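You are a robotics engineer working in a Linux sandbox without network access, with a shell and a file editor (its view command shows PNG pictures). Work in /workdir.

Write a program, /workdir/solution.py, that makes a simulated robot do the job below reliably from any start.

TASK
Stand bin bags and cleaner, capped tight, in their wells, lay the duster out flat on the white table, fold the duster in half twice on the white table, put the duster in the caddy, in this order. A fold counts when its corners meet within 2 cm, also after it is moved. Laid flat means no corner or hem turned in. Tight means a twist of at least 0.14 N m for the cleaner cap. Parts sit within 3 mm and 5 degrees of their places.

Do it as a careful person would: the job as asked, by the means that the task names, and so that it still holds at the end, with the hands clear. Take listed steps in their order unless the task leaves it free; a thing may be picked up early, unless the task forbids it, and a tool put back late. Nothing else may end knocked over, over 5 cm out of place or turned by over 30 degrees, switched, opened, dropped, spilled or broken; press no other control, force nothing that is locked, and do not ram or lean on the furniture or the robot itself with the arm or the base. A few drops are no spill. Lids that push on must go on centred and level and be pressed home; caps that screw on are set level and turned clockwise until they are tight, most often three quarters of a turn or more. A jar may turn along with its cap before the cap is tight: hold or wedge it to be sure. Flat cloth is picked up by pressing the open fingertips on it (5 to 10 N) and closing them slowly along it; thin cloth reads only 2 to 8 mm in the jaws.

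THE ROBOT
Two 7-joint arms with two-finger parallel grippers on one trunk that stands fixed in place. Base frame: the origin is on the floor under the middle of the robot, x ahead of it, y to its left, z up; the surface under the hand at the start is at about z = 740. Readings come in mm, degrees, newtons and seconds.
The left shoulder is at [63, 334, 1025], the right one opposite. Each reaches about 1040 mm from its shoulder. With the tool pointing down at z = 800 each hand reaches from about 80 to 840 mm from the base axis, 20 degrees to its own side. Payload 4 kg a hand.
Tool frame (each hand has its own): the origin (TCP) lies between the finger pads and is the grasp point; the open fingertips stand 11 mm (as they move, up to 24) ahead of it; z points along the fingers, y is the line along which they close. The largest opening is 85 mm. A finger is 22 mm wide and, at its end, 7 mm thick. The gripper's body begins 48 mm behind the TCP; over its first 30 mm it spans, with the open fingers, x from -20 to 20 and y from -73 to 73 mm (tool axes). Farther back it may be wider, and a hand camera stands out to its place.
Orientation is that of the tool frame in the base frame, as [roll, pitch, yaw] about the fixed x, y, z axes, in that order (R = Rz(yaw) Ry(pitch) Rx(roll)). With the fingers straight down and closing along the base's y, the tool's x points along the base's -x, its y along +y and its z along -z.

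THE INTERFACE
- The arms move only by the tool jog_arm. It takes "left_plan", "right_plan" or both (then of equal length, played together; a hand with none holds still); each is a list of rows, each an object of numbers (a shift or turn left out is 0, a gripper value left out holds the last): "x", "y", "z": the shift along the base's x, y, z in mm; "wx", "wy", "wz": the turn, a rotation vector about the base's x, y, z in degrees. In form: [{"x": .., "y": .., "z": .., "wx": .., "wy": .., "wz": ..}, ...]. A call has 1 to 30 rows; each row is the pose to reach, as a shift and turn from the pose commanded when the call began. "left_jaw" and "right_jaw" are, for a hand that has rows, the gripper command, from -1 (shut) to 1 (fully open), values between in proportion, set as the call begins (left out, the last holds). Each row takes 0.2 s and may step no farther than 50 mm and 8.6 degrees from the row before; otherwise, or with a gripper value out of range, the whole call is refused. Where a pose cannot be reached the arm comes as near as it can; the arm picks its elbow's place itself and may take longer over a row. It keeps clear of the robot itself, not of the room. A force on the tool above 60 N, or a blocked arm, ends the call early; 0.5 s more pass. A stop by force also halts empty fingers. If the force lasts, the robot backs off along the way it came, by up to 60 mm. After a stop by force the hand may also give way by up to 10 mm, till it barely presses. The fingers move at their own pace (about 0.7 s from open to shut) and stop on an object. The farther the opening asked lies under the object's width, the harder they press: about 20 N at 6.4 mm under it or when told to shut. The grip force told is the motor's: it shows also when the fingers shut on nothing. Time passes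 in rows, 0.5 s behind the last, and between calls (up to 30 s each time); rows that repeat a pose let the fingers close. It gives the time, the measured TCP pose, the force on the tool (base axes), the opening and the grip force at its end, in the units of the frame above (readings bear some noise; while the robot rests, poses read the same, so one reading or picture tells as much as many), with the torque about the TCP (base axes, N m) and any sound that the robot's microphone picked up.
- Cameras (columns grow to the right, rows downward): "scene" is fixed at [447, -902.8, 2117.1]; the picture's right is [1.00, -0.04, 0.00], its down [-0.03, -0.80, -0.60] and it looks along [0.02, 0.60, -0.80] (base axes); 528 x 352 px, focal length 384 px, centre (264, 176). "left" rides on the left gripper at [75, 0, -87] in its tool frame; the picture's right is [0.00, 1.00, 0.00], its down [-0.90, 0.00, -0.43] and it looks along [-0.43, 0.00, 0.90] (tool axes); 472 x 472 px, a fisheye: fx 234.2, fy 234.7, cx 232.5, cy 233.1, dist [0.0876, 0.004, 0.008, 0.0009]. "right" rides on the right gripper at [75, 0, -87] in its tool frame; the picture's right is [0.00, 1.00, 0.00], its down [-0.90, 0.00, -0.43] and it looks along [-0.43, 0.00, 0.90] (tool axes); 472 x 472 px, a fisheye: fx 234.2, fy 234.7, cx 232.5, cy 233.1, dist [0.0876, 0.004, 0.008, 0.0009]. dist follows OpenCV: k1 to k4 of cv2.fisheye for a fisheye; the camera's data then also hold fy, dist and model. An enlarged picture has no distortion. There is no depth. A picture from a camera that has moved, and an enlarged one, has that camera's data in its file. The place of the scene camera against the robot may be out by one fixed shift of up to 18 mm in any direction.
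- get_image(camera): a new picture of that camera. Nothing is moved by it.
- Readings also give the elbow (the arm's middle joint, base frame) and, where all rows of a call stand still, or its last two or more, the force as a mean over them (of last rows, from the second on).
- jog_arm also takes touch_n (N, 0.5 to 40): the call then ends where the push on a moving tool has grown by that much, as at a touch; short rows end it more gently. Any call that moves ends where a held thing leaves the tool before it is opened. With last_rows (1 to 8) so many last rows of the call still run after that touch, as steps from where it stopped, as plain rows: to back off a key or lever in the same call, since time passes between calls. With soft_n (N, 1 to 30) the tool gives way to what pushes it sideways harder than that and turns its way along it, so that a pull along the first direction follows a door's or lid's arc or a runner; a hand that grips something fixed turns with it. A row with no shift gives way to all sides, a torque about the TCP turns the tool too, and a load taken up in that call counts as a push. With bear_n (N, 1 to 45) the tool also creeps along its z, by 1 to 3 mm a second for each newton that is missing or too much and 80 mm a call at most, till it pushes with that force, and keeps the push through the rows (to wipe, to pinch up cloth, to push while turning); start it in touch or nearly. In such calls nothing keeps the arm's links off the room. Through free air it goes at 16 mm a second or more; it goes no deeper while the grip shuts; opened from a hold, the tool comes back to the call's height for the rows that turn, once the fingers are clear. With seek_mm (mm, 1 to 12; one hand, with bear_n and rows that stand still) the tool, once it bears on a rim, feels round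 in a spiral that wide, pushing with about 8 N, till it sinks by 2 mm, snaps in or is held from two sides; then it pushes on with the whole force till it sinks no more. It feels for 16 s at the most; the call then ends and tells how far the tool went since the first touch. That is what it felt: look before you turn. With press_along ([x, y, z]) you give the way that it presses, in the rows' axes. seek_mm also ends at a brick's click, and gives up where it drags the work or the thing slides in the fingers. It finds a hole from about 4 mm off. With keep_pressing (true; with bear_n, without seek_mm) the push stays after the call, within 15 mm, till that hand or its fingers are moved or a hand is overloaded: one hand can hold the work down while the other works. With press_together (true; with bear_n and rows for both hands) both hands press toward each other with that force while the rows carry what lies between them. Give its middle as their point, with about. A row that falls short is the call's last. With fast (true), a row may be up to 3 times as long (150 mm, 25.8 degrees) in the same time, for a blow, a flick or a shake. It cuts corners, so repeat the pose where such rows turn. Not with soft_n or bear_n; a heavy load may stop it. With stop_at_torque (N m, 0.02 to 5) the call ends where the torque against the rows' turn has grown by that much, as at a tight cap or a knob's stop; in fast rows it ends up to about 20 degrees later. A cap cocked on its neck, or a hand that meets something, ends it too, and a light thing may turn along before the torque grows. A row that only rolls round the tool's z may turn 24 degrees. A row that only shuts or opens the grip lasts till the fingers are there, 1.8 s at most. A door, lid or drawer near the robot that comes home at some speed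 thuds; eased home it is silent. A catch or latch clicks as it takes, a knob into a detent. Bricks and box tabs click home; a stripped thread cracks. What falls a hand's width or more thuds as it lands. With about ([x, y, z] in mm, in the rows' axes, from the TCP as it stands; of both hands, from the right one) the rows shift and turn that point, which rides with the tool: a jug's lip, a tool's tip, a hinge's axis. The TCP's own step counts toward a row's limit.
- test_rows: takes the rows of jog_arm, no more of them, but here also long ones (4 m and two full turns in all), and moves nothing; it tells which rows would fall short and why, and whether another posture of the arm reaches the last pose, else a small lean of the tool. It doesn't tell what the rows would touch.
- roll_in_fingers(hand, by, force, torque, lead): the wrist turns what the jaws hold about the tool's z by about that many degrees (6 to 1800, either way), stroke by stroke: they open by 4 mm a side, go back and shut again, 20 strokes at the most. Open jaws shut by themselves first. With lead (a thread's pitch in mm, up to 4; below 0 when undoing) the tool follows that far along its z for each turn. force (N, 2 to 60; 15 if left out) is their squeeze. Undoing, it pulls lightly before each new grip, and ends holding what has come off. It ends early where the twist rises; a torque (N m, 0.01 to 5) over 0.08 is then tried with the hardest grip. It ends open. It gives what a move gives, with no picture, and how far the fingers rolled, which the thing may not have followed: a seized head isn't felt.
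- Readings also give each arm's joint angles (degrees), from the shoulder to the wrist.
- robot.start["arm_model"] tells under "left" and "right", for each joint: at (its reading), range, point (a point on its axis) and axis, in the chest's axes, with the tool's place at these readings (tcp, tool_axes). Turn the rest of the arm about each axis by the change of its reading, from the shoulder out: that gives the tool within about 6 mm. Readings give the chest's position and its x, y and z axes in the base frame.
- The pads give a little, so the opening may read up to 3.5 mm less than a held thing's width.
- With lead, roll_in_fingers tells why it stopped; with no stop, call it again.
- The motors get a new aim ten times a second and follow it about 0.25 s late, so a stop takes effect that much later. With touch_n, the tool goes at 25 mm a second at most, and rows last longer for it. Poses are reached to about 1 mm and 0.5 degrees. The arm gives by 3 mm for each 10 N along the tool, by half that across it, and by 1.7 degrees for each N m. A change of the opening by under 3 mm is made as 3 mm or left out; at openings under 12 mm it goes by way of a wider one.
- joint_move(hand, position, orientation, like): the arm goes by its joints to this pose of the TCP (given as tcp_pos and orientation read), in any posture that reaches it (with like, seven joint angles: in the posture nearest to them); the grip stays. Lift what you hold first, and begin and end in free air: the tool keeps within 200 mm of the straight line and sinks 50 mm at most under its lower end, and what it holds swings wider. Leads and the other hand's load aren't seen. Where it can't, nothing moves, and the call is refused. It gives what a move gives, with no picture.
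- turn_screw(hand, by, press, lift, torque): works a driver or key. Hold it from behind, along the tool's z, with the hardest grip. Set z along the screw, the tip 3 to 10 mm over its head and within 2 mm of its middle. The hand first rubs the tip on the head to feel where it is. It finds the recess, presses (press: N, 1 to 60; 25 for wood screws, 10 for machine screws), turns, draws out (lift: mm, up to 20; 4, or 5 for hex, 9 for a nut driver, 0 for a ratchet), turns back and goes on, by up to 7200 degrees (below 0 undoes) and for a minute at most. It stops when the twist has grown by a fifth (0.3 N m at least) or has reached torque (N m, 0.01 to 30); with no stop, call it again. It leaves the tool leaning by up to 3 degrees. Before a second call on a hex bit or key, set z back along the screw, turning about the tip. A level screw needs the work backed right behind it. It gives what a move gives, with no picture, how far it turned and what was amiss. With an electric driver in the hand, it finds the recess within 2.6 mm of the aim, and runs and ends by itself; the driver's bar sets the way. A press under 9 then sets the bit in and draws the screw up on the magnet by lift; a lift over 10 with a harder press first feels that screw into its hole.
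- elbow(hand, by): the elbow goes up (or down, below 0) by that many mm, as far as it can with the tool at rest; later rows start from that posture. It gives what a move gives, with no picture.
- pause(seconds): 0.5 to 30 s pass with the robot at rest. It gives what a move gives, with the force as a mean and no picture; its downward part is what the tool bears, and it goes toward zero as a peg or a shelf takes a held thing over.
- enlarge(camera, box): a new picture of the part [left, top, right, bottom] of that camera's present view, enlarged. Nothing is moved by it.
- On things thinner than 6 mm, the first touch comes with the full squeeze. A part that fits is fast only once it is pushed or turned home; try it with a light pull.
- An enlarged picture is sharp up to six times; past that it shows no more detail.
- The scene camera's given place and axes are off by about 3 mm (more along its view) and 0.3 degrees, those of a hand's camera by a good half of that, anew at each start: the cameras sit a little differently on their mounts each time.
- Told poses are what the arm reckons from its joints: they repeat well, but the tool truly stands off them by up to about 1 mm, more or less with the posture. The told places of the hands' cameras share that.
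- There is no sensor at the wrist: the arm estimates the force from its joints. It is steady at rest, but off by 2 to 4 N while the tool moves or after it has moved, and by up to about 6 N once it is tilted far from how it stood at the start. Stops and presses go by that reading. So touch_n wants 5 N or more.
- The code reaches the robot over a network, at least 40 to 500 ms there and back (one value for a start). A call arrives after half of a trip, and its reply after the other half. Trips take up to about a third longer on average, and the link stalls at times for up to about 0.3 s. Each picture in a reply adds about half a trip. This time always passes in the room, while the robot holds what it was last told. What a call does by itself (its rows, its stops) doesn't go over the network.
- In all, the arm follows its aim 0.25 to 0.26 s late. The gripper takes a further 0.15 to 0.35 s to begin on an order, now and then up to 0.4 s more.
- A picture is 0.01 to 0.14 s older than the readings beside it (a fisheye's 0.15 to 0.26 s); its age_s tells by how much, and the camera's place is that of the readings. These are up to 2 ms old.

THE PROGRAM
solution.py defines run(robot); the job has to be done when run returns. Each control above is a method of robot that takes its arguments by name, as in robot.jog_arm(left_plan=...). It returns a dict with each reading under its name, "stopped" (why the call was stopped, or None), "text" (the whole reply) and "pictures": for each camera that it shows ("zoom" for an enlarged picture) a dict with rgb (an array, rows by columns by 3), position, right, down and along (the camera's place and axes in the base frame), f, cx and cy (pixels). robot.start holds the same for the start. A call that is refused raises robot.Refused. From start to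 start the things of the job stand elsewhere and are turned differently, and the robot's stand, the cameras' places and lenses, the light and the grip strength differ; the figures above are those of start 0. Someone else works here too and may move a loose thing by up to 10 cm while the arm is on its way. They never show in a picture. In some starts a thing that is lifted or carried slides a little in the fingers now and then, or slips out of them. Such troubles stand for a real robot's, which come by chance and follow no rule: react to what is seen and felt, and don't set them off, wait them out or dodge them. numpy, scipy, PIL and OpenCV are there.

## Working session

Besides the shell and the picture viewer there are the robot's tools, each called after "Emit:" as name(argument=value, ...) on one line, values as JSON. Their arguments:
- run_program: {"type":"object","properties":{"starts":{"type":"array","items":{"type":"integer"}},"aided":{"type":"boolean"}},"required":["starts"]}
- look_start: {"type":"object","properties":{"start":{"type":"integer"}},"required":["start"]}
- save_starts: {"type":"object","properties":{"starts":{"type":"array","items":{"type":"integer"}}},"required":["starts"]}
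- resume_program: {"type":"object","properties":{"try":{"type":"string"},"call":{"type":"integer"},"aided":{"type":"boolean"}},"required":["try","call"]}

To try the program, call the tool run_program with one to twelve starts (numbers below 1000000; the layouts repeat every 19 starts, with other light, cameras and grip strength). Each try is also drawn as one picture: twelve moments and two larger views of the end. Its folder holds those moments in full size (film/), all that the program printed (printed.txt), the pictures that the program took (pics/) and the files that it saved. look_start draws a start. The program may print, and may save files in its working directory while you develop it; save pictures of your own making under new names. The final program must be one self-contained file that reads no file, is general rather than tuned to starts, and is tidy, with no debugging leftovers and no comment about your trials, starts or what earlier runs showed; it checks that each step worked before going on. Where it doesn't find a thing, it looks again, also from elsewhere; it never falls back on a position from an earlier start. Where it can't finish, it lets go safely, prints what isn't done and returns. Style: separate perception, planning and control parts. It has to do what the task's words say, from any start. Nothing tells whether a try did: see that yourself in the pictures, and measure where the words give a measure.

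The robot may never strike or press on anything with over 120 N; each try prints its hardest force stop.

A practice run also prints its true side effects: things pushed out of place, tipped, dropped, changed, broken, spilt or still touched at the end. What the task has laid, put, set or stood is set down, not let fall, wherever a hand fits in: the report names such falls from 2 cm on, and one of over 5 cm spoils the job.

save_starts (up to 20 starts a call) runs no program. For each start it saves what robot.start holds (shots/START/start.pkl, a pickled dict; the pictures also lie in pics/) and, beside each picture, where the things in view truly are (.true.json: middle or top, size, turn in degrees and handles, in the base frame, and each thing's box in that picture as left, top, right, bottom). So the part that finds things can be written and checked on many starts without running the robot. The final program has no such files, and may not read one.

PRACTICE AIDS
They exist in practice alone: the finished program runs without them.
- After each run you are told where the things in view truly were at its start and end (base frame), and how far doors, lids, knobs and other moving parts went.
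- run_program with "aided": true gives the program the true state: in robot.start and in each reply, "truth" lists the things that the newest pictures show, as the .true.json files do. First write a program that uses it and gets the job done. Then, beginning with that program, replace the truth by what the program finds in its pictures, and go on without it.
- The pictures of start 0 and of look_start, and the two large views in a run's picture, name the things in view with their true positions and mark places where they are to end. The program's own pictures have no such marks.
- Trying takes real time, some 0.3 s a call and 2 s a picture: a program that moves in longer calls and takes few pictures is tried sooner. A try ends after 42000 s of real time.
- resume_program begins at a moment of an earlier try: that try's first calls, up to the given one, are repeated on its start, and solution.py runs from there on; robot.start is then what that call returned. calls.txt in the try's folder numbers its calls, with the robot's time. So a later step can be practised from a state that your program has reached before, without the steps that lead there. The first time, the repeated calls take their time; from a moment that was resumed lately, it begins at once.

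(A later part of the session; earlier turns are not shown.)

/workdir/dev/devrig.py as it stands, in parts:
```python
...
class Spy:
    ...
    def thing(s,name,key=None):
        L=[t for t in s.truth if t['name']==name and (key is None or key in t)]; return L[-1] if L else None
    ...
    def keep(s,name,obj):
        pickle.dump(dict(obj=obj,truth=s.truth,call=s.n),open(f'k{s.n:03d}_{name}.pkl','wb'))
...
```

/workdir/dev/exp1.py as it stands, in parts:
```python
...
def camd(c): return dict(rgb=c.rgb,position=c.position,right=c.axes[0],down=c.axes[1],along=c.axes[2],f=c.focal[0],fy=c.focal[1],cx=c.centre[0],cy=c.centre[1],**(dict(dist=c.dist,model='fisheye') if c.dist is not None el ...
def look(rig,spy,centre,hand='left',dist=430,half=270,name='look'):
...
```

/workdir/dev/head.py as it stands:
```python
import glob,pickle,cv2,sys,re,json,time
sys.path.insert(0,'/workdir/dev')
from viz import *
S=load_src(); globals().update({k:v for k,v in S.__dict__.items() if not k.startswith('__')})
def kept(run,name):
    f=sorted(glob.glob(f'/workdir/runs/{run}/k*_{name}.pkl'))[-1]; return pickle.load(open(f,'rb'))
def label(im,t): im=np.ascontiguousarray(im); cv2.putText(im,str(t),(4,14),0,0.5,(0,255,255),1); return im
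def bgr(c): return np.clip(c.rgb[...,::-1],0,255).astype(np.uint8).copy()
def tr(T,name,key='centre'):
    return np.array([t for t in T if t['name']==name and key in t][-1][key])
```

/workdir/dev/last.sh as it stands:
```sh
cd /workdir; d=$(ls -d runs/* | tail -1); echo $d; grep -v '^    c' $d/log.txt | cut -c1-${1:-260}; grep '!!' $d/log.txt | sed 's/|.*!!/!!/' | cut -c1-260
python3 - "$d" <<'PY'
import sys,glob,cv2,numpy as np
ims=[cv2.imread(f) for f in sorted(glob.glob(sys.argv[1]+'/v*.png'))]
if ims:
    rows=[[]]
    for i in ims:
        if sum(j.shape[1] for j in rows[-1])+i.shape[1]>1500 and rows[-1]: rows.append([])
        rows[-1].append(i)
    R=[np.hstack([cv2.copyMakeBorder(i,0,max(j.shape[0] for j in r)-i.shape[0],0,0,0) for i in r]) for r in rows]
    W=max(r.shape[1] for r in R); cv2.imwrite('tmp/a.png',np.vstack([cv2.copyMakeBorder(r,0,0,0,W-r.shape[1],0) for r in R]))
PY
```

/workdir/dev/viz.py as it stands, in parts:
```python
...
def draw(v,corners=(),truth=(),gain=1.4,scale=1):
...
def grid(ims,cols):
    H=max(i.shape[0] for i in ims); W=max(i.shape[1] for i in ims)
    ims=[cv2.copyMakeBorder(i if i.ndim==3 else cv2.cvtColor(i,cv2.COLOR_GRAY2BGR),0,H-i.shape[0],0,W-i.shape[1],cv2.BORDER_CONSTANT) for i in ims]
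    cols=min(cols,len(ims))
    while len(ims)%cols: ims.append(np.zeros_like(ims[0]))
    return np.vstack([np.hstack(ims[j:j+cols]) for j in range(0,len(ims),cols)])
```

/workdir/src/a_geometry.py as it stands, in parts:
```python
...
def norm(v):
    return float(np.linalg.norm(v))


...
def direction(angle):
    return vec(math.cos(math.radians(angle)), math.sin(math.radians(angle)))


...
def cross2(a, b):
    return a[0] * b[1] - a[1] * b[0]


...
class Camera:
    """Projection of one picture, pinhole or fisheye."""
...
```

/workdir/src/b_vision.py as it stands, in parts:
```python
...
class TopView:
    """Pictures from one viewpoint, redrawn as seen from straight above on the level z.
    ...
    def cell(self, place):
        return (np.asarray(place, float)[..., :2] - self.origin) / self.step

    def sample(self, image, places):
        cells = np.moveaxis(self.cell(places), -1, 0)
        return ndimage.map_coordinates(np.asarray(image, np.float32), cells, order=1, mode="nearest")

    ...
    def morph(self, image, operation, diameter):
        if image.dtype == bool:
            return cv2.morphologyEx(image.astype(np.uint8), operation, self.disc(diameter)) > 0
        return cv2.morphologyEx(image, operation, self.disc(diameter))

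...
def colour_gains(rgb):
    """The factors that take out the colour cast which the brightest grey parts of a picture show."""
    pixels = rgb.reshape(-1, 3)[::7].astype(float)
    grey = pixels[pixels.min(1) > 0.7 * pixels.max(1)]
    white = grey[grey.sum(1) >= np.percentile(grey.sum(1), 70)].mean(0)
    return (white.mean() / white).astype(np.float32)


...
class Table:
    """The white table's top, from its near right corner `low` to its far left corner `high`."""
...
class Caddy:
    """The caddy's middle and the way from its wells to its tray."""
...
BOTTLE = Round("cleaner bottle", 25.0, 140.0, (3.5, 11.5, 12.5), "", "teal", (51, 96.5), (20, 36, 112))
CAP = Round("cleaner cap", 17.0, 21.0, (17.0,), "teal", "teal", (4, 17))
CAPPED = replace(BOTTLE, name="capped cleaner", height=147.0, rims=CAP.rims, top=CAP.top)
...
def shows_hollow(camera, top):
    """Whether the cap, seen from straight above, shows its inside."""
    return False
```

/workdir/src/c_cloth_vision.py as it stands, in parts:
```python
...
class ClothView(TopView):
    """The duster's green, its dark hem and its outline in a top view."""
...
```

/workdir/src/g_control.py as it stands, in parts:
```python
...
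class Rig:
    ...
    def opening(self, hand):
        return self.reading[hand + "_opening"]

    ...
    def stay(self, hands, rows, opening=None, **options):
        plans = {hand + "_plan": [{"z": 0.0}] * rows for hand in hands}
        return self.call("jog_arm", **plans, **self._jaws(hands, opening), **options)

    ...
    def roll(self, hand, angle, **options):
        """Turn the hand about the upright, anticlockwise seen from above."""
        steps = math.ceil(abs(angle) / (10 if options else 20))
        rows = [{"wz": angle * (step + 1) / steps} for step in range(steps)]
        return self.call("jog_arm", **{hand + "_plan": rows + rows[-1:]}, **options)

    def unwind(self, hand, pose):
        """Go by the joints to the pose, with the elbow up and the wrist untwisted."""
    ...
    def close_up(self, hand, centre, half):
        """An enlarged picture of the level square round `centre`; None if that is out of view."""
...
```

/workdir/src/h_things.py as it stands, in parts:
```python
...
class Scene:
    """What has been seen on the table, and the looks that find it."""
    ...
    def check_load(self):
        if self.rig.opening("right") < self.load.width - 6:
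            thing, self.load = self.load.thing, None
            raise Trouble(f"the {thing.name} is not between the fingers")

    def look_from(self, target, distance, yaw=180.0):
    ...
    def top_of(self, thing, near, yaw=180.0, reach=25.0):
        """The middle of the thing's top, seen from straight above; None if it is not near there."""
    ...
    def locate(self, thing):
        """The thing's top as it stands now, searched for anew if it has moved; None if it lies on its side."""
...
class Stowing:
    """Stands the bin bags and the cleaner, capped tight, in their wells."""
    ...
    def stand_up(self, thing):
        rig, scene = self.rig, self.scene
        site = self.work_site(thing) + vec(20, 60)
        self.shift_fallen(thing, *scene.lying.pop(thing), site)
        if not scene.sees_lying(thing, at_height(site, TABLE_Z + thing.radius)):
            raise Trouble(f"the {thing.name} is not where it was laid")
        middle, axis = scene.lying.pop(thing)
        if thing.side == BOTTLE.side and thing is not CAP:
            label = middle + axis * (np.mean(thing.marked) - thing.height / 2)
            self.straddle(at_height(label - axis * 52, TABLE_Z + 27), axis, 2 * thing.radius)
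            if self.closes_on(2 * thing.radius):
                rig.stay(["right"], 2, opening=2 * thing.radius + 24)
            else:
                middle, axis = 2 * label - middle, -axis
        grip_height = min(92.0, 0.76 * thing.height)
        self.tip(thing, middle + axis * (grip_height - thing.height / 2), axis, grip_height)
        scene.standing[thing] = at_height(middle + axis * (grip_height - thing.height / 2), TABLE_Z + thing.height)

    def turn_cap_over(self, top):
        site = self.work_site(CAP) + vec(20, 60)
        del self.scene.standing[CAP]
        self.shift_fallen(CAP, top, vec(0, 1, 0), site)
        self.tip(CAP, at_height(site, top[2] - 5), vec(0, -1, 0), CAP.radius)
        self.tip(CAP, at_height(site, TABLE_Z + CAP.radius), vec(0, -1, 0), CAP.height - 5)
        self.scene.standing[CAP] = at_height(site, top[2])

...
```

Emit:
resume_program(try="034_start20", call=110, aided=true)

```text
start 20: the program ran to its end; ended at 311 s after 70 calls; force stops 0; side effects: none; picture: runs/035_start20/film.png
truly, at the start (base frame, mm): cleaner bottle middle [336.0, -506.0, 810.0], turned 162.0 degrees; bin bag roll middle [316.0, -121.0, 800.0], turned 118.0 degrees; cleaner cap middle [328.0, -226.0, 750.0], turned -66.0 degrees; duster middle [457.0, 269.0, 761.0], its own corners [[342.0, 227.0, 769.0], [453.0, 182.0, 748.0], [472.0, 230.0, 788.0], [485.0, 421.0, 743.0]], 31% lying open; white table top [540.0, -60.0, 740.0], turned -90.0 degrees; caddy top [520.0, -330.0, 744.0], turned -90.0 degrees; caddy middle [520.0, -370.0, 762.0], turned -90.0 degrees
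truly, at the end (base frame, mm): cleaner bottle middle [426.0, -65.0, 810.0], turned 170.0 degrees; bin bag roll middle [465.0, -482.0, 804.0], turned -17.0 degrees; cleaner cap middle [314.0, -211.0, 750.0], turned -62.0 degrees; duster middle [457.0, 269.0, 761.0], its own corners [[342.0, 227.0, 769.0], [453.0, 182.0, 748.0], [472.0, 230.0, 788.0], [485.0, 421.0, 743.0]], 31% lying open; white table top [540.0, -60.0, 740.0], turned -90.0 degrees; caddy top [520.0, -330.0, 744.0], turned -90.0 degrees; caddy middle [520.0, -370.0, 762.0], turned -90.0 degrees
```

```bash
cd /workdir; sh dev/last.sh 160 | grep -v likely
```

```text
runs/035_start20
[4 t=182 r=14] find_table Table(low=array([ 250., -656.]), high=array([830., 544.]))
[8 t=189 r=31] fit_caddy Caddy(middle=array([ 516.25, -373.25]), to_tray=array([6.123234e-17, 1.000000e+00]))
[22 t=202 r=60] find_rims ('cleaner bottle', [-115.4, -180.1], 0.41)
[24 t=205 r=64] find_rims ('cleaner bottle', [-114.5, -181.8], 0.41)
[26 t=207 r=69] find_rims ('cleaner bottle', [-115.5, -180.4], 0.38)
[28 t=209 r=74] find_rims ('cleaner bottle', [-114.4, -181.8], 0.42)
[32 t=223 r=101] find_rims ('cleaner cap', [-2.5, -0.4], 0.96)
[56 t=278 r=198] find_rims ('cleaner bottle', [-2.7, -0.7], 0.7)
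[56 t=278 r=198] [423.30287876 -65.6893429  880.        ]
[56 t=278 r=198] up ('cleaner bottle', [426.0, -65.0, 810.0], 0)
[58 t=281 r=203] find_rims ('cleaner cap', [-2.2, -0.7], 0.97)
[70 t=311 r=256] Traceback (most recent call last):
  File "/workdir/dev/exp5.py", line 17, in run
    exec(open('/workdir/tmp/trials.py').read(),{**globals(),**locals()})
    ~~~~^^^^^^^^^^^^^^^^^^^^^^^^^^^^^^^^^^^^^^^^^^^^^^^^^^^^^^^^^^^^^^^^
  File "<string>", line 10, in <module>
  File "/workdir/src/h_things.py", line 316, in turn_cap_over
    self.tip(CAP, at_height(site, top[2] - 5), vec(0, -1, 0), CAP.radius)
    ~~~~~~~~^^^^^^^^^^^^^^^^^^^^^^^^^^^^^^^^^^^^^^^^^^^^^^^^^^^^^^^^^^^^^
  File "/workdir/src/h_things.py", line 350, in tip
    raise Trouble(f"the fingers did not close on the fallen {thing.name}")
sol.Trouble: the fingers did not close on the fallen cleaner cap

    c1 t=178.8 joint_move hand=right !! stopped (right hand): the held thing left the tool; the commanded pose is now the measured one # 
    c39 t=238.7 jog_arm touch_n=6 !! stopped in row 9 (right hand): the force on the tool changed by as much as was asked; the commanded pose now lies on the row's line, as far along as the tool got # 
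    c52 t=271.5 jog_arm touch_n=6 !! stopped in row 8 (right hand): the force on the tool changed by as much as was asked; the commanded pose now lies on the row's line, as far along as the tool got # 
    c64 t=296.4 jog_arm touch_n=6 !! stopped in row 9 (right hand): the force on the tool changed by as much as was asked; the commanded pose now lies on the row's line, as far along as the tool got # 
```

```bash
cd /workdir; grep -E '^    c(59|6[0-9]|70) ' runs/035_start20/log.txt | cut -c1-170
```

```text
    c60 t=285.9 jog_arm right_jaw=0.36 |r n=19 p=[326.0,-226.5,826.9] f=[1.0,0.7,-0.1] tz=0.13 o=58.3 g=0.0 j=[45,22,31,134,-23,28,94] # 
    c61 t=288.9 jog_arm touch_n=12 |r n=2 p=[325.2,-227.1,767.5] f=[1.0,0.2,1.8] tz=-0.05 o=58.3 g=0.0 j=[33,32,16,137,-34,15,104] # 
    c62 t=290.6 jog_arm right_jaw=-1.0 |r n=3 p=[325.2,-227.1,767.6] f=[0.9,0.2,2.1] tz=-0.04 o=33.6 g=42.8 j=[33,32,16,137,-34,15,104] # 
    c63 t=293.8 jog_arm  |r n=13 p=[360.1,-123.4,789.8] f=[1.3,-1.1,0.3] tz=0.0 o=33.6 g=43.4 j=[53,34,26,122,-29,30,85] # 
    c64 t=296.4 jog_arm touch_n=6 |r n=9 p=[360.2,-123.3,767.5] f=[1.3,0.6,-0.4] tz=0.02 o=33.6 g=42.2 j=[51,37,22,123,-32,26,86] !! stopped in row 9 (right hand): the fo
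    c65 t=297.9 jog_arm right_jaw=0.36 |r n=2 p=[360.3,-123.3,767.5] f=[1.3,0.5,-0.6] tz=0.02 o=58.3 g=0.1 j=[51,37,22,123,-32,26,86] # 
    c66 t=300.1 jog_arm  |r n=8 p=[360.2,-123.7,959.9] f=[-0.6,0.6,-1.9] tz=-0.21 o=58.3 g=0.1 j=[65,14,38,110,-10,59,67] # 
    c67 t=303.8 jog_arm right_jaw=0.36 |r n=12 p=[359.6,-170.7,803.1] f=[-1.5,1.6,1.0] tz=-0.3 o=58.3 g=0.2 j=[-8,42,4,134,-75,49,175] # 
    c68 t=306.8 jog_arm touch_n=12 |r n=2 p=[360.1,-131.5,765.0] f=[-1.7,0.4,0.1] tz=-0.19 o=58.3 g=0.1 j=[-37,63,-46,133,-69,5,168] # 
    c69 t=308.9 jog_arm right_jaw=-1.0 |r n=3 p=[360.3,-131.4,764.7] f=[-0.2,0.5,-0.3] tz=-0.07 o=0.0 g=34.4 j=[-37,64,-47,133,-70,4,168] # 
    c70 t=310.7 jog_arm right_jaw=0.36 |r n=2 p=[360.2,-131.6,764.8] f=[-0.3,1.4,0.1] tz=-0.16 o=58.1 g=0.0 j=[-37,64,-47,133,-69,4,168] # 
```

```bash
cd /workdir; tail -1 runs/035_start20/calls.txt; cat > tmp/trials.py <<'E'
S.print=spy.say
for h in ('right','left'): rig.unwind(h,REST[h])
sc=Scene(rig); sc.table=Table(vec(250,-658),vec(830,542)); sc.caddy=Caddy(vec(520,-370),vec(0,1))
st=Stowing(rig,sc); thing=CAP
sc.standing={ROLL:vec(465,-482,864),BOTTLE:vec(426,-65,880),CAP:vec(314,-211,761)}
show=lambda n:[spy.say(n,(t['name'],t['centre'],t['tilt'])) for t in spy.truth if 'tilt' in t and t['name'] in (thing.name,)]
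def snap(n,top):
    c=rig.close_up('right',top,25); spy.keep(n,(camd(c),top)); ims.append(np.clip(c.rgb[...,::-1]*1.3,0,255).astype(np.uint8))
top=sc.locate(CAP); snap('solid',top)
st.turn_cap_over(top); top=sc.top_of(CAP,sc.standing[CAP]); spy.say(top); show('flipped'); snap('hollow',sc.standing[CAP] if top is None else top)
st.tip(CAP,top-vec(0,0,5),vec(0,-1,0),17); show('side'); sc.locate(CAP); spy.say(sc.lying.values()); snap('side',sc.lying[CAP][0])
st.stand_up(CAP); top=sc.locate(CAP); show('stood'); snap('stood',top)
E
```

```text
180 310.7 s jog_arm
```

Emit:
resume_program(try="035_start20", call=180, aided=true)

```text
start 20: the program ran to its end; ended at 345 s after 12 calls; force stops 0; side effects: none; picture: runs/036_start20/film.png
truly, at the start (base frame, mm): cleaner bottle middle [336.0, -506.0, 810.0], turned 162.0 degrees; bin bag roll middle [316.0, -121.0, 800.0], turned 118.0 degrees; cleaner cap middle [328.0, -226.0, 750.0], turned -66.0 degrees; duster middle [457.0, 269.0, 761.0], its own corners [[342.0, 227.0, 769.0], [453.0, 182.0, 748.0], [472.0, 230.0, 788.0], [485.0, 421.0, 743.0]], 31% lying open; white table top [540.0, -60.0, 740.0], turned -90.0 degrees; caddy top [520.0, -330.0, 744.0], turned -90.0 degrees; caddy middle [520.0, -370.0, 762.0], turned -90.0 degrees
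truly, at the end (base frame, mm): cleaner bottle middle [331.0, -407.0, 765.0], turned -84.0 degrees; bin bag roll middle [465.0, -482.0, 804.0], turned -17.0 degrees; cleaner cap middle [301.0, -173.0, 750.0], turned -53.0 degrees; duster middle [457.0, 269.0, 761.0], its own corners [[342.0, 227.0, 769.0], [453.0, 182.0, 748.0], [472.0, 230.0, 788.0], [485.0, 421.0, 743.0]], 31% lying open; white table top [540.0, -60.0, 740.0], turned -90.0 degrees; caddy top [520.0, -330.0, 744.0], turned -90.0 degrees; caddy middle [520.0, -370.0, 762.0], turned -90.0 degrees
```

```bash
cd /workdir; sh dev/last.sh 160 | grep -v 'touch_n=6'
```

```text
runs/036_start20
[5 t=330 r=22] find_rims ('cleaner cap', [-2.9, -1.0], 0.96)
[7 t=333 r=26] find_rims ('cleaner cap', [-2.5, -0.5], 0.96)
[12 t=345 r=48] Traceback (most recent call last):
  File "/workdir/dev/exp5.py", line 17, in run
    exec(open('/workdir/tmp/trials.py').read(),{**globals(),**locals()})
    ~~~~^^^^^^^^^^^^^^^^^^^^^^^^^^^^^^^^^^^^^^^^^^^^^^^^^^^^^^^^^^^^^^^^
  File "<string>", line 10, in <module>
  File "/workdir/src/h_things.py", line 315, in turn_cap_over
    self.shift_fallen(CAP, top, vec(0, 1, 0), site)
    ~~~~~~~~~~~~~~~~~^^^^^^^^^^^^^^^^^^^^^^^^^^^^^^
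  File "/workdir/src/h_things.py", line 337, in shift_fallen
    scene.go(Pose(at_height(site, TABLE_Z + 50), rig.pose("right").yaw + turn))
    ~~~~~~~~^^^^^^^^^^^^^^^^^^^^^^^^^^^^^^^^^^^^^^^^^^^^^^^^^^^^^^^^^^^^^^^^^^^
  File "/workdir/src/h_things.py", line 32, in go
    self.check_load()
    ~~~~~~~~~~~~~~~^^
  File "/workdir/src/h_things.py", line 37, in check_load
    raise Trouble(f"the {thing.name} is not between the fingers")
sol.Trouble: the cleaner cap is not between the fingers

    c12 t=344.7 jog_arm  !! heard: thud | stopped in row 10 (right hand): the held thing left the tool; the commanded pose is now the measured one # 
```

View /workdir/tmp/a.png

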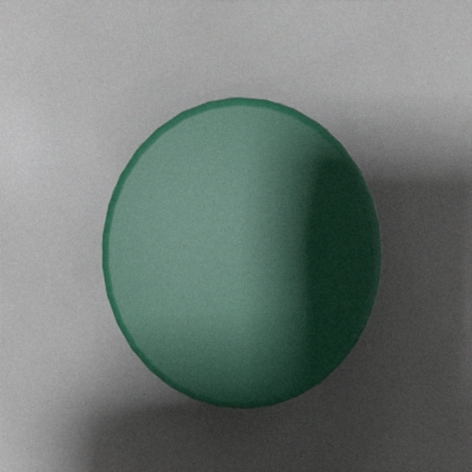

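```bash
cd /workdir; grep -E '^    c' runs/036_start20/log.txt | cut -c1-200; ls runs/036_start20/film
```

```text
    c1 t=325.2 joint_move hand=right |r n=0 p=[430.0,-399.8,1050.3] f=[0.0,0.5,0.4] tz=-0.01 o=58.3 g=0.0 j=[-17,10,-8,95,2,75,9] # 
    c2 t=326.7 joint_move hand=left |l n=0 p=[399.7,540.3,1049.8] f=[1.1,0.1,0.4] tz=0.2 o=85.2 g=0.1 j=[-35,13,-4,91,1,76,11] # 
    c3 t=330.3 jog_arm right_jaw=1.0 |r n=12 p=[241.4,-208.6,850.7] f=[0.4,-0.1,0.0] tz=0.05 o=85.2 g=0.0 j=[9,13,-28,140,12,30,-46] # 
    c6 t=332.9 jog_arm right_jaw=1.0 |r n=8 p=[252.3,-226.5,850.7] f=[0.8,0.4,0.3] tz=-0.13 o=85.2 g=0.0 j=[6,13,-26,140,11,30,-41] # 
    c9 t=337.5 jog_arm right_jaw=0.36 |r n=19 p=[324.8,-226.1,826.7] f=[-0.8,1.0,0.9] tz=0.08 o=58.3 g=0.0 j=[4,22,-21,133,17,27,51] # 
    c10 t=340.5 jog_arm touch_n=12 |r n=2 p=[325.6,-226.9,767.6] f=[0.7,1.4,-0.1] tz=-0.16 o=58.3 g=0.1 j=[13,32,-10,136,25,13,43] # 
    c11 t=342.2 jog_arm right_jaw=-1.0 |r n=3 p=[325.4,-227.0,767.5] f=[0.5,1.4,0.1] tz=-0.15 o=33.6 g=43.2 j=[13,32,-10,136,25,13,43] # 
    c12 t=344.7 jog_arm  |r n=12 p=[360.9,-119.7,841.8] f=[0.6,-0.2,-0.8] tz=0.06 o=0.0 g=33.4 j=[17,28,-24,118,18,38,37] !! heard: thud | stopped in row 10 (right hand): the held thing left the tool;
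00_171s.png
01_185s.png
02_194s.png
03_207s.png
04_223s.png
05_237s.png
06_266s.png
07_282s.png
08_298s.png
09_316s.png
10_333s.png
11_345s.png
```

View /workdir/runs/036_start20/film.png

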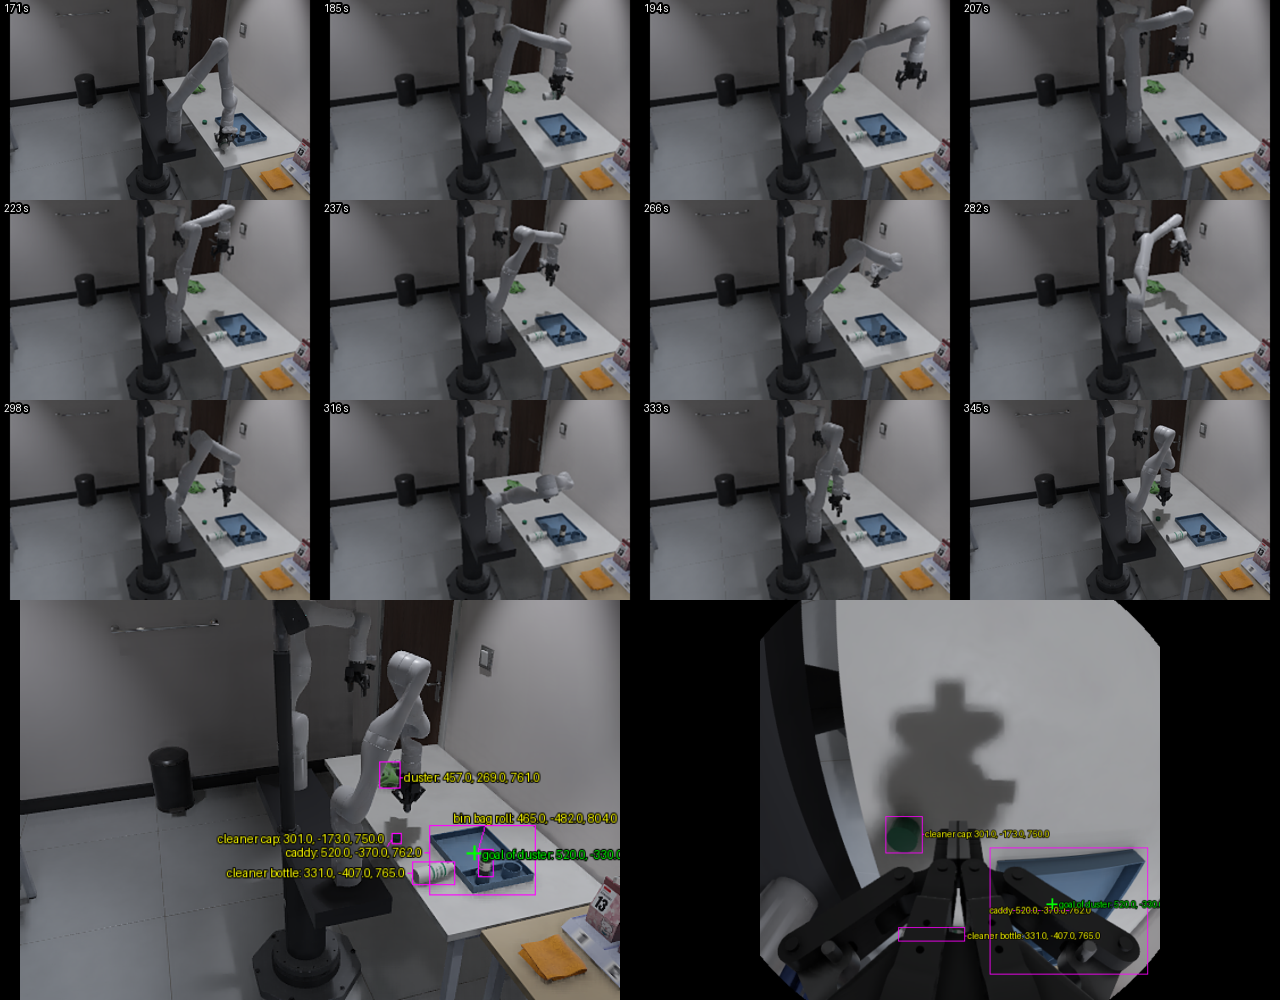

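```bash
cd /workdir; sed -i 's/^sc=Scene(rig); sc.table.*/sc=Scene(rig); sc.table=Table(vec(250,-560),vec(830,640)); sc.caddy=Caddy(vec(520,-270),vec(0,1))/; s/^sc.standing=.*/sc.standing={ROLL:vec(316,-453,860),BOTTLE:vec(352,-329,880),CAP:vec(359,-180,761)}/' tmp/trials.py
```

```text
(no output)
```

Emit:
run_program(starts=[21], aided=true)

```text
start 21: the program ran to its end; ended at 192 s after 87 calls; force stops 0; side effects: none; picture: runs/037_start21/film.png
truly, at the start (base frame, mm): cleaner bottle middle [352.0, -329.0, 810.0], turned -67.0 degrees; bin bag roll middle [316.0, -453.0, 800.0], turned 58.0 degrees; cleaner cap middle [359.0, -180.0, 750.0], turned 40.0 degrees; duster middle [439.0, 295.0, 760.0], its own corners [[356.0, 382.0, 752.0], [387.0, 206.0, 746.0], [418.0, 232.0, 792.0], [533.0, 409.0, 743.0]], 34% lying open; white table top [540.0, 40.0, 740.0], turned -90.0 degrees; caddy top [520.0, -230.0, 744.0], turned -90.0 degrees; caddy middle [520.0, -270.0, 762.0], turned -90.0 degrees
truly, at the end (base frame, mm):
```

```bash
cd /workdir; sh dev/last.sh 160 | grep -v 'touch_n=6'
```

```text
runs/037_start21
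[5 t=18 r=29] find_rims ('cleaner cap', [0.1, 0.5], 0.96)
[29 t=80 r=149] find_rims ('cleaner cap', [-0.1, 0.7], 0.94)
[31 t=82 r=155] find_rims ('cleaner cap', [0.3, 0.7], 0.93)
[31 t=82 r=155] [424.32122451  41.72596115 761.        ]
[31 t=82 r=155] flipped ('cleaner cap', [424.0, 41.0, 751.0], 180)
[39 t=103 r=194] side ('cleaner cap', [422.0, 37.0, 757.0], 90)
[41 t=107 r=200] find_rims ('cleaner cap', [-0.2, -4.0], 0.39)
[43 t=111 r=206] find_rims ('cleaner cap', [-0.2, -0.2], 0.41)
[45 t=113 r=209] find_rims ('cleaner cap', [2.3, 4.9], 0.45)
[47 t=116 r=212] find_rims ('cleaner cap', [6.1, 5.5], 0.38)
[59 t=127 r=233] likely_places ('cleaner cap', [(0.97, [-1.0, 6.0]), (0.23, [-103.0, -462.0]), (0.2, [-73.0, -417.0])])
[61 t=131 r=238] find_rims ('cleaner cap', [7.0, 5.9], 0.37)
[63 t=134 r=242] find_rims ('cleaner cap', [-0.1, 3.0], 0.38)
[65 t=136 r=245] find_rims ('cleaner cap', [1.7, 4.1], 0.0)
[65 t=136 r=252] likely_places ('cleaner cap', [(0.99, [2.0, 3.0]), (0.99, [2.0, 3.0]), (0.83, [2.0, 3.0])])
[67 t=145 r=263] likely_places ('cleaner cap', [(1.0, [0.0, 1.0]), (1.0, [0.0, -2.0]), (1.0, [0.0, 1.0])])
[67 t=145 r=263] likely_places ('cleaner cap', [(1.0, [-1.0, 0.0]), (1.0, [-1.0, 0.0]), (1.0, [-1.0, -1.0])])
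[67 t=145 r=263] dict_values([(array([420.6875,  36.1875, 757.    ]), array([0.01745241, 0.9998477 , 0.        ]))])
[77 t=167 r=295] likely_places ('cleaner cap', [(1.0, [0.0, 0.0]), (1.0, [0.0, 0.0]), (1.0, [0.0, 0.0])])
[77 t=167 r=295] likely_places ('cleaner cap', [(1.0, [-1.0, 1.0]), (1.0, [-1.0, 1.0]), (1.0, [-1.0, 0.0])])
[86 t=191 r=329] find_rims ('cleaner cap', [0.2, 1.0], 0.93)
[86 t=191 r=329] stood ('cleaner cap', [417.0, 37.0, 751.0], 180)
```

View /workdir/tmp/a.png

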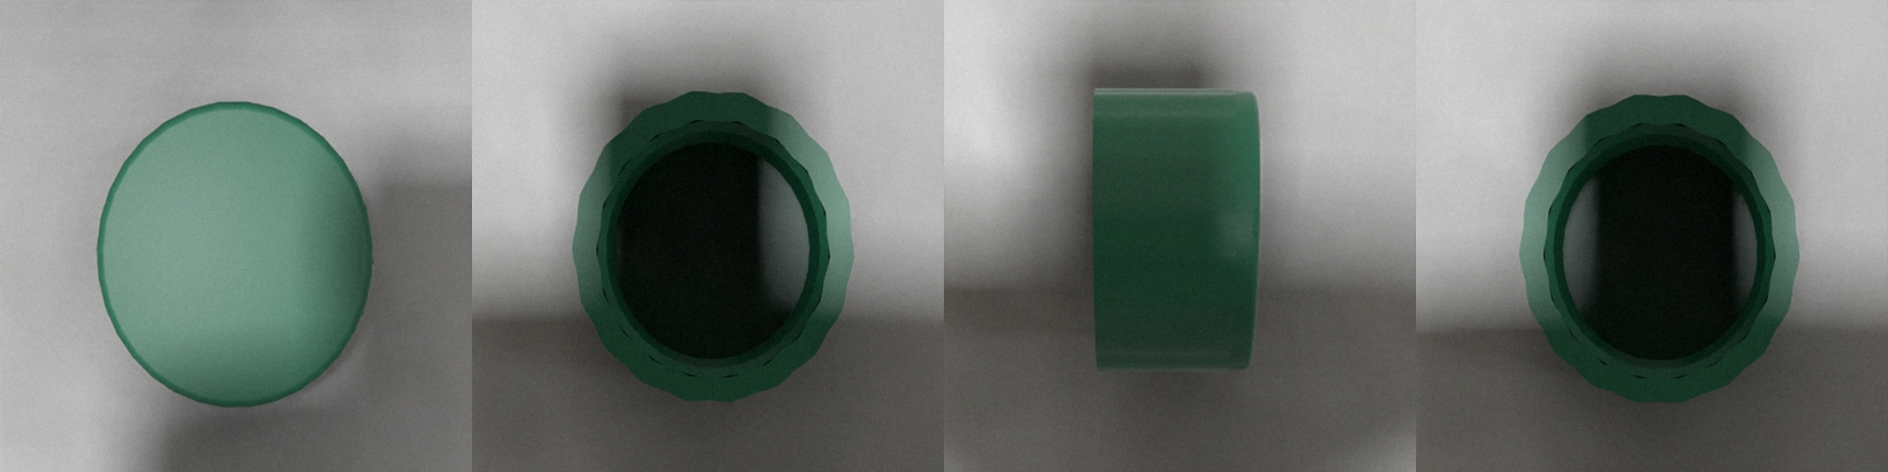

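```bash
cd /workdir; python3 - <<'E'
p='src/b_vision.py'; s=open(p).read()
s=s.replace('''shows its inside."""
    return False
''','''shows its dark inside."""
    view = TopView([camera], top, CAP.radius, top[2], 0.5)
    spokes = np.array([direction(angle) for angle in range(0, 360, 10)])
    inside, rim = (view.sample(view.rgb[..., 1], top[:2] + spokes * radius) for radius in (9, 15))
    return np.median(inside / rim) < 0.7
''')
open(p,'w').write(s)
p='src/h_things.py'; s=open(p).read()
s=s.replace('''            thing, self.load = self.load.thing, None
''','''            thing, self.load = self.load.thing, None
            self.rig.stay(["right"], 2, opening=self.rig.opening("right") + 10)
''')
s=s.replace("        if thing.side == BOTTLE.side and thing is not CAP:","        if thing in (BOTTLE, CAPPED):")
open(p,'w').write(s)
E
cat > tmp/t3.py <<'E'
exec(open('/workdir/dev/head.py').read())
for run,n in (('037_start21','solid'),('037_start21','hollow'),('037_start21','stood'),('036_start20','solid')):
    c,top=kept(run,n)['obj']; camera=Camera(c)
    view = TopView([camera], top, CAP.radius, top[2], 0.5)
    spokes = np.array([direction(angle) for angle in range(0, 360, 10)])
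    inside, rim = (view.sample(view.rgb[..., 1], top[:2] + spokes * radius) for radius in (9, 15))
    print(n,shows_hollow(camera,top),np.median(inside/rim))
E
python3 tmp/t3.py
```

```text
solid False 1.1320713
hollow True 0.28232875
stood True 0.25321418
solid False 1.0640843
```

```bash
cd /workdir; ls runs/00[2-5]*/k*look.pkl | wc -l; cat >> src/c_cloth_vision.py <<'E'

    def hem_runs(self):
        """The stretches of hem that lie on the outline without a kink, each with the cloth on its left."""
        outline = resampled(self.outline(), 2.0)
        if len(outline) < 60:
            return []
        outline = ndimage.gaussian_filter1d(outline, 1.5, axis=0, mode="wrap")
        ahead, behind = np.roll(outline, -6, axis=0) - outline, outline - np.roll(outline, 6, axis=0)
        bend = np.abs(np.arctan2(cross2(behind.T, ahead.T), (behind * ahead).sum(1)))
        kink = (bend > math.radians(38)) & (bend == ndimage.maximum_filter1d(bend, 9, mode="wrap"))
        dark = self.sample(self.morph(self.hem, cv2.MORPH_DILATE, 7), outline)
        hem = ndimage.median_filter(dark, 7, mode="wrap") > 0.4
        breaks = np.flatnonzero(kink | ~hem)
        if not len(breaks):
            return []
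        twice = np.vstack([outline, outline])
        ends = np.append(breaks[1:], breaks[0] + len(outline))
        return sorted((twice[start:end + 1] for start, end in zip(breaks, ends) if end - start > 15),
                      key=len, reverse=True)


def resampled(loop, step):
    """The closed line, anticlockwise, with its points `step` apart."""
    if len(loop) < 3:
        return loop
    if cv2.contourArea(loop.astype(np.float32), oriented=True) < 0:
        loop = loop[::-1]
    loop = ndimage.gaussian_filter1d(loop, 1.5, axis=0, mode="wrap")
    loop = np.vstack([loop, loop[:1]])
    lengths = np.append(0, np.cumsum(np.linalg.norm(np.diff(loop, axis=0), axis=1)))
    return np.column_stack([np.interp(np.arange(0, lengths[-1], step), lengths, part) for part in loop.T])
E
cat > tmp/t4.py <<'E'
exec(open('/workdir/dev/head.py').read())
ims=[]
fs=sorted(glob.glob('/workdir/runs/00[45]*/k*look.pkl'))
for f in fs[int(sys.argv[1]):int(sys.argv[2])]:
    k=pickle.load(open(f,'rb')); o=k['obj']; g=colour_gains(o['cams'][0]['rgb'])
    v=ClothView([Camera({**c,'rgb':c['rgb']*g}) for c in o['cams']],o['centre'],o['half'],step=0.7)
    im=draw(v,[],tr(k['truth'],'duster','own_corners')); R=v.hem_runs()
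    for r,col in zip(R,[(0,0,255),(255,0,255),(255,128,0),(0,200,255)]*5):
        px=v.cell(r)[:,::-1].round().astype(np.int32); cv2.polylines(im,[px],False,col,2); cv2.circle(im,tuple(px[0].tolist()),4,col,-1)
    im=cv2.resize(im,None,fx=0.55,fy=0.55,interpolation=cv2.INTER_AREA)
    ims.append(label(im,f.split('/')[-2][4:]+' '+str([2*len(r) for r in R[:4]])))
cv2.imwrite('tmp/a.png',grid(ims,5))
E
python3 tmp/t4.py 0 20
```

```text
32
```

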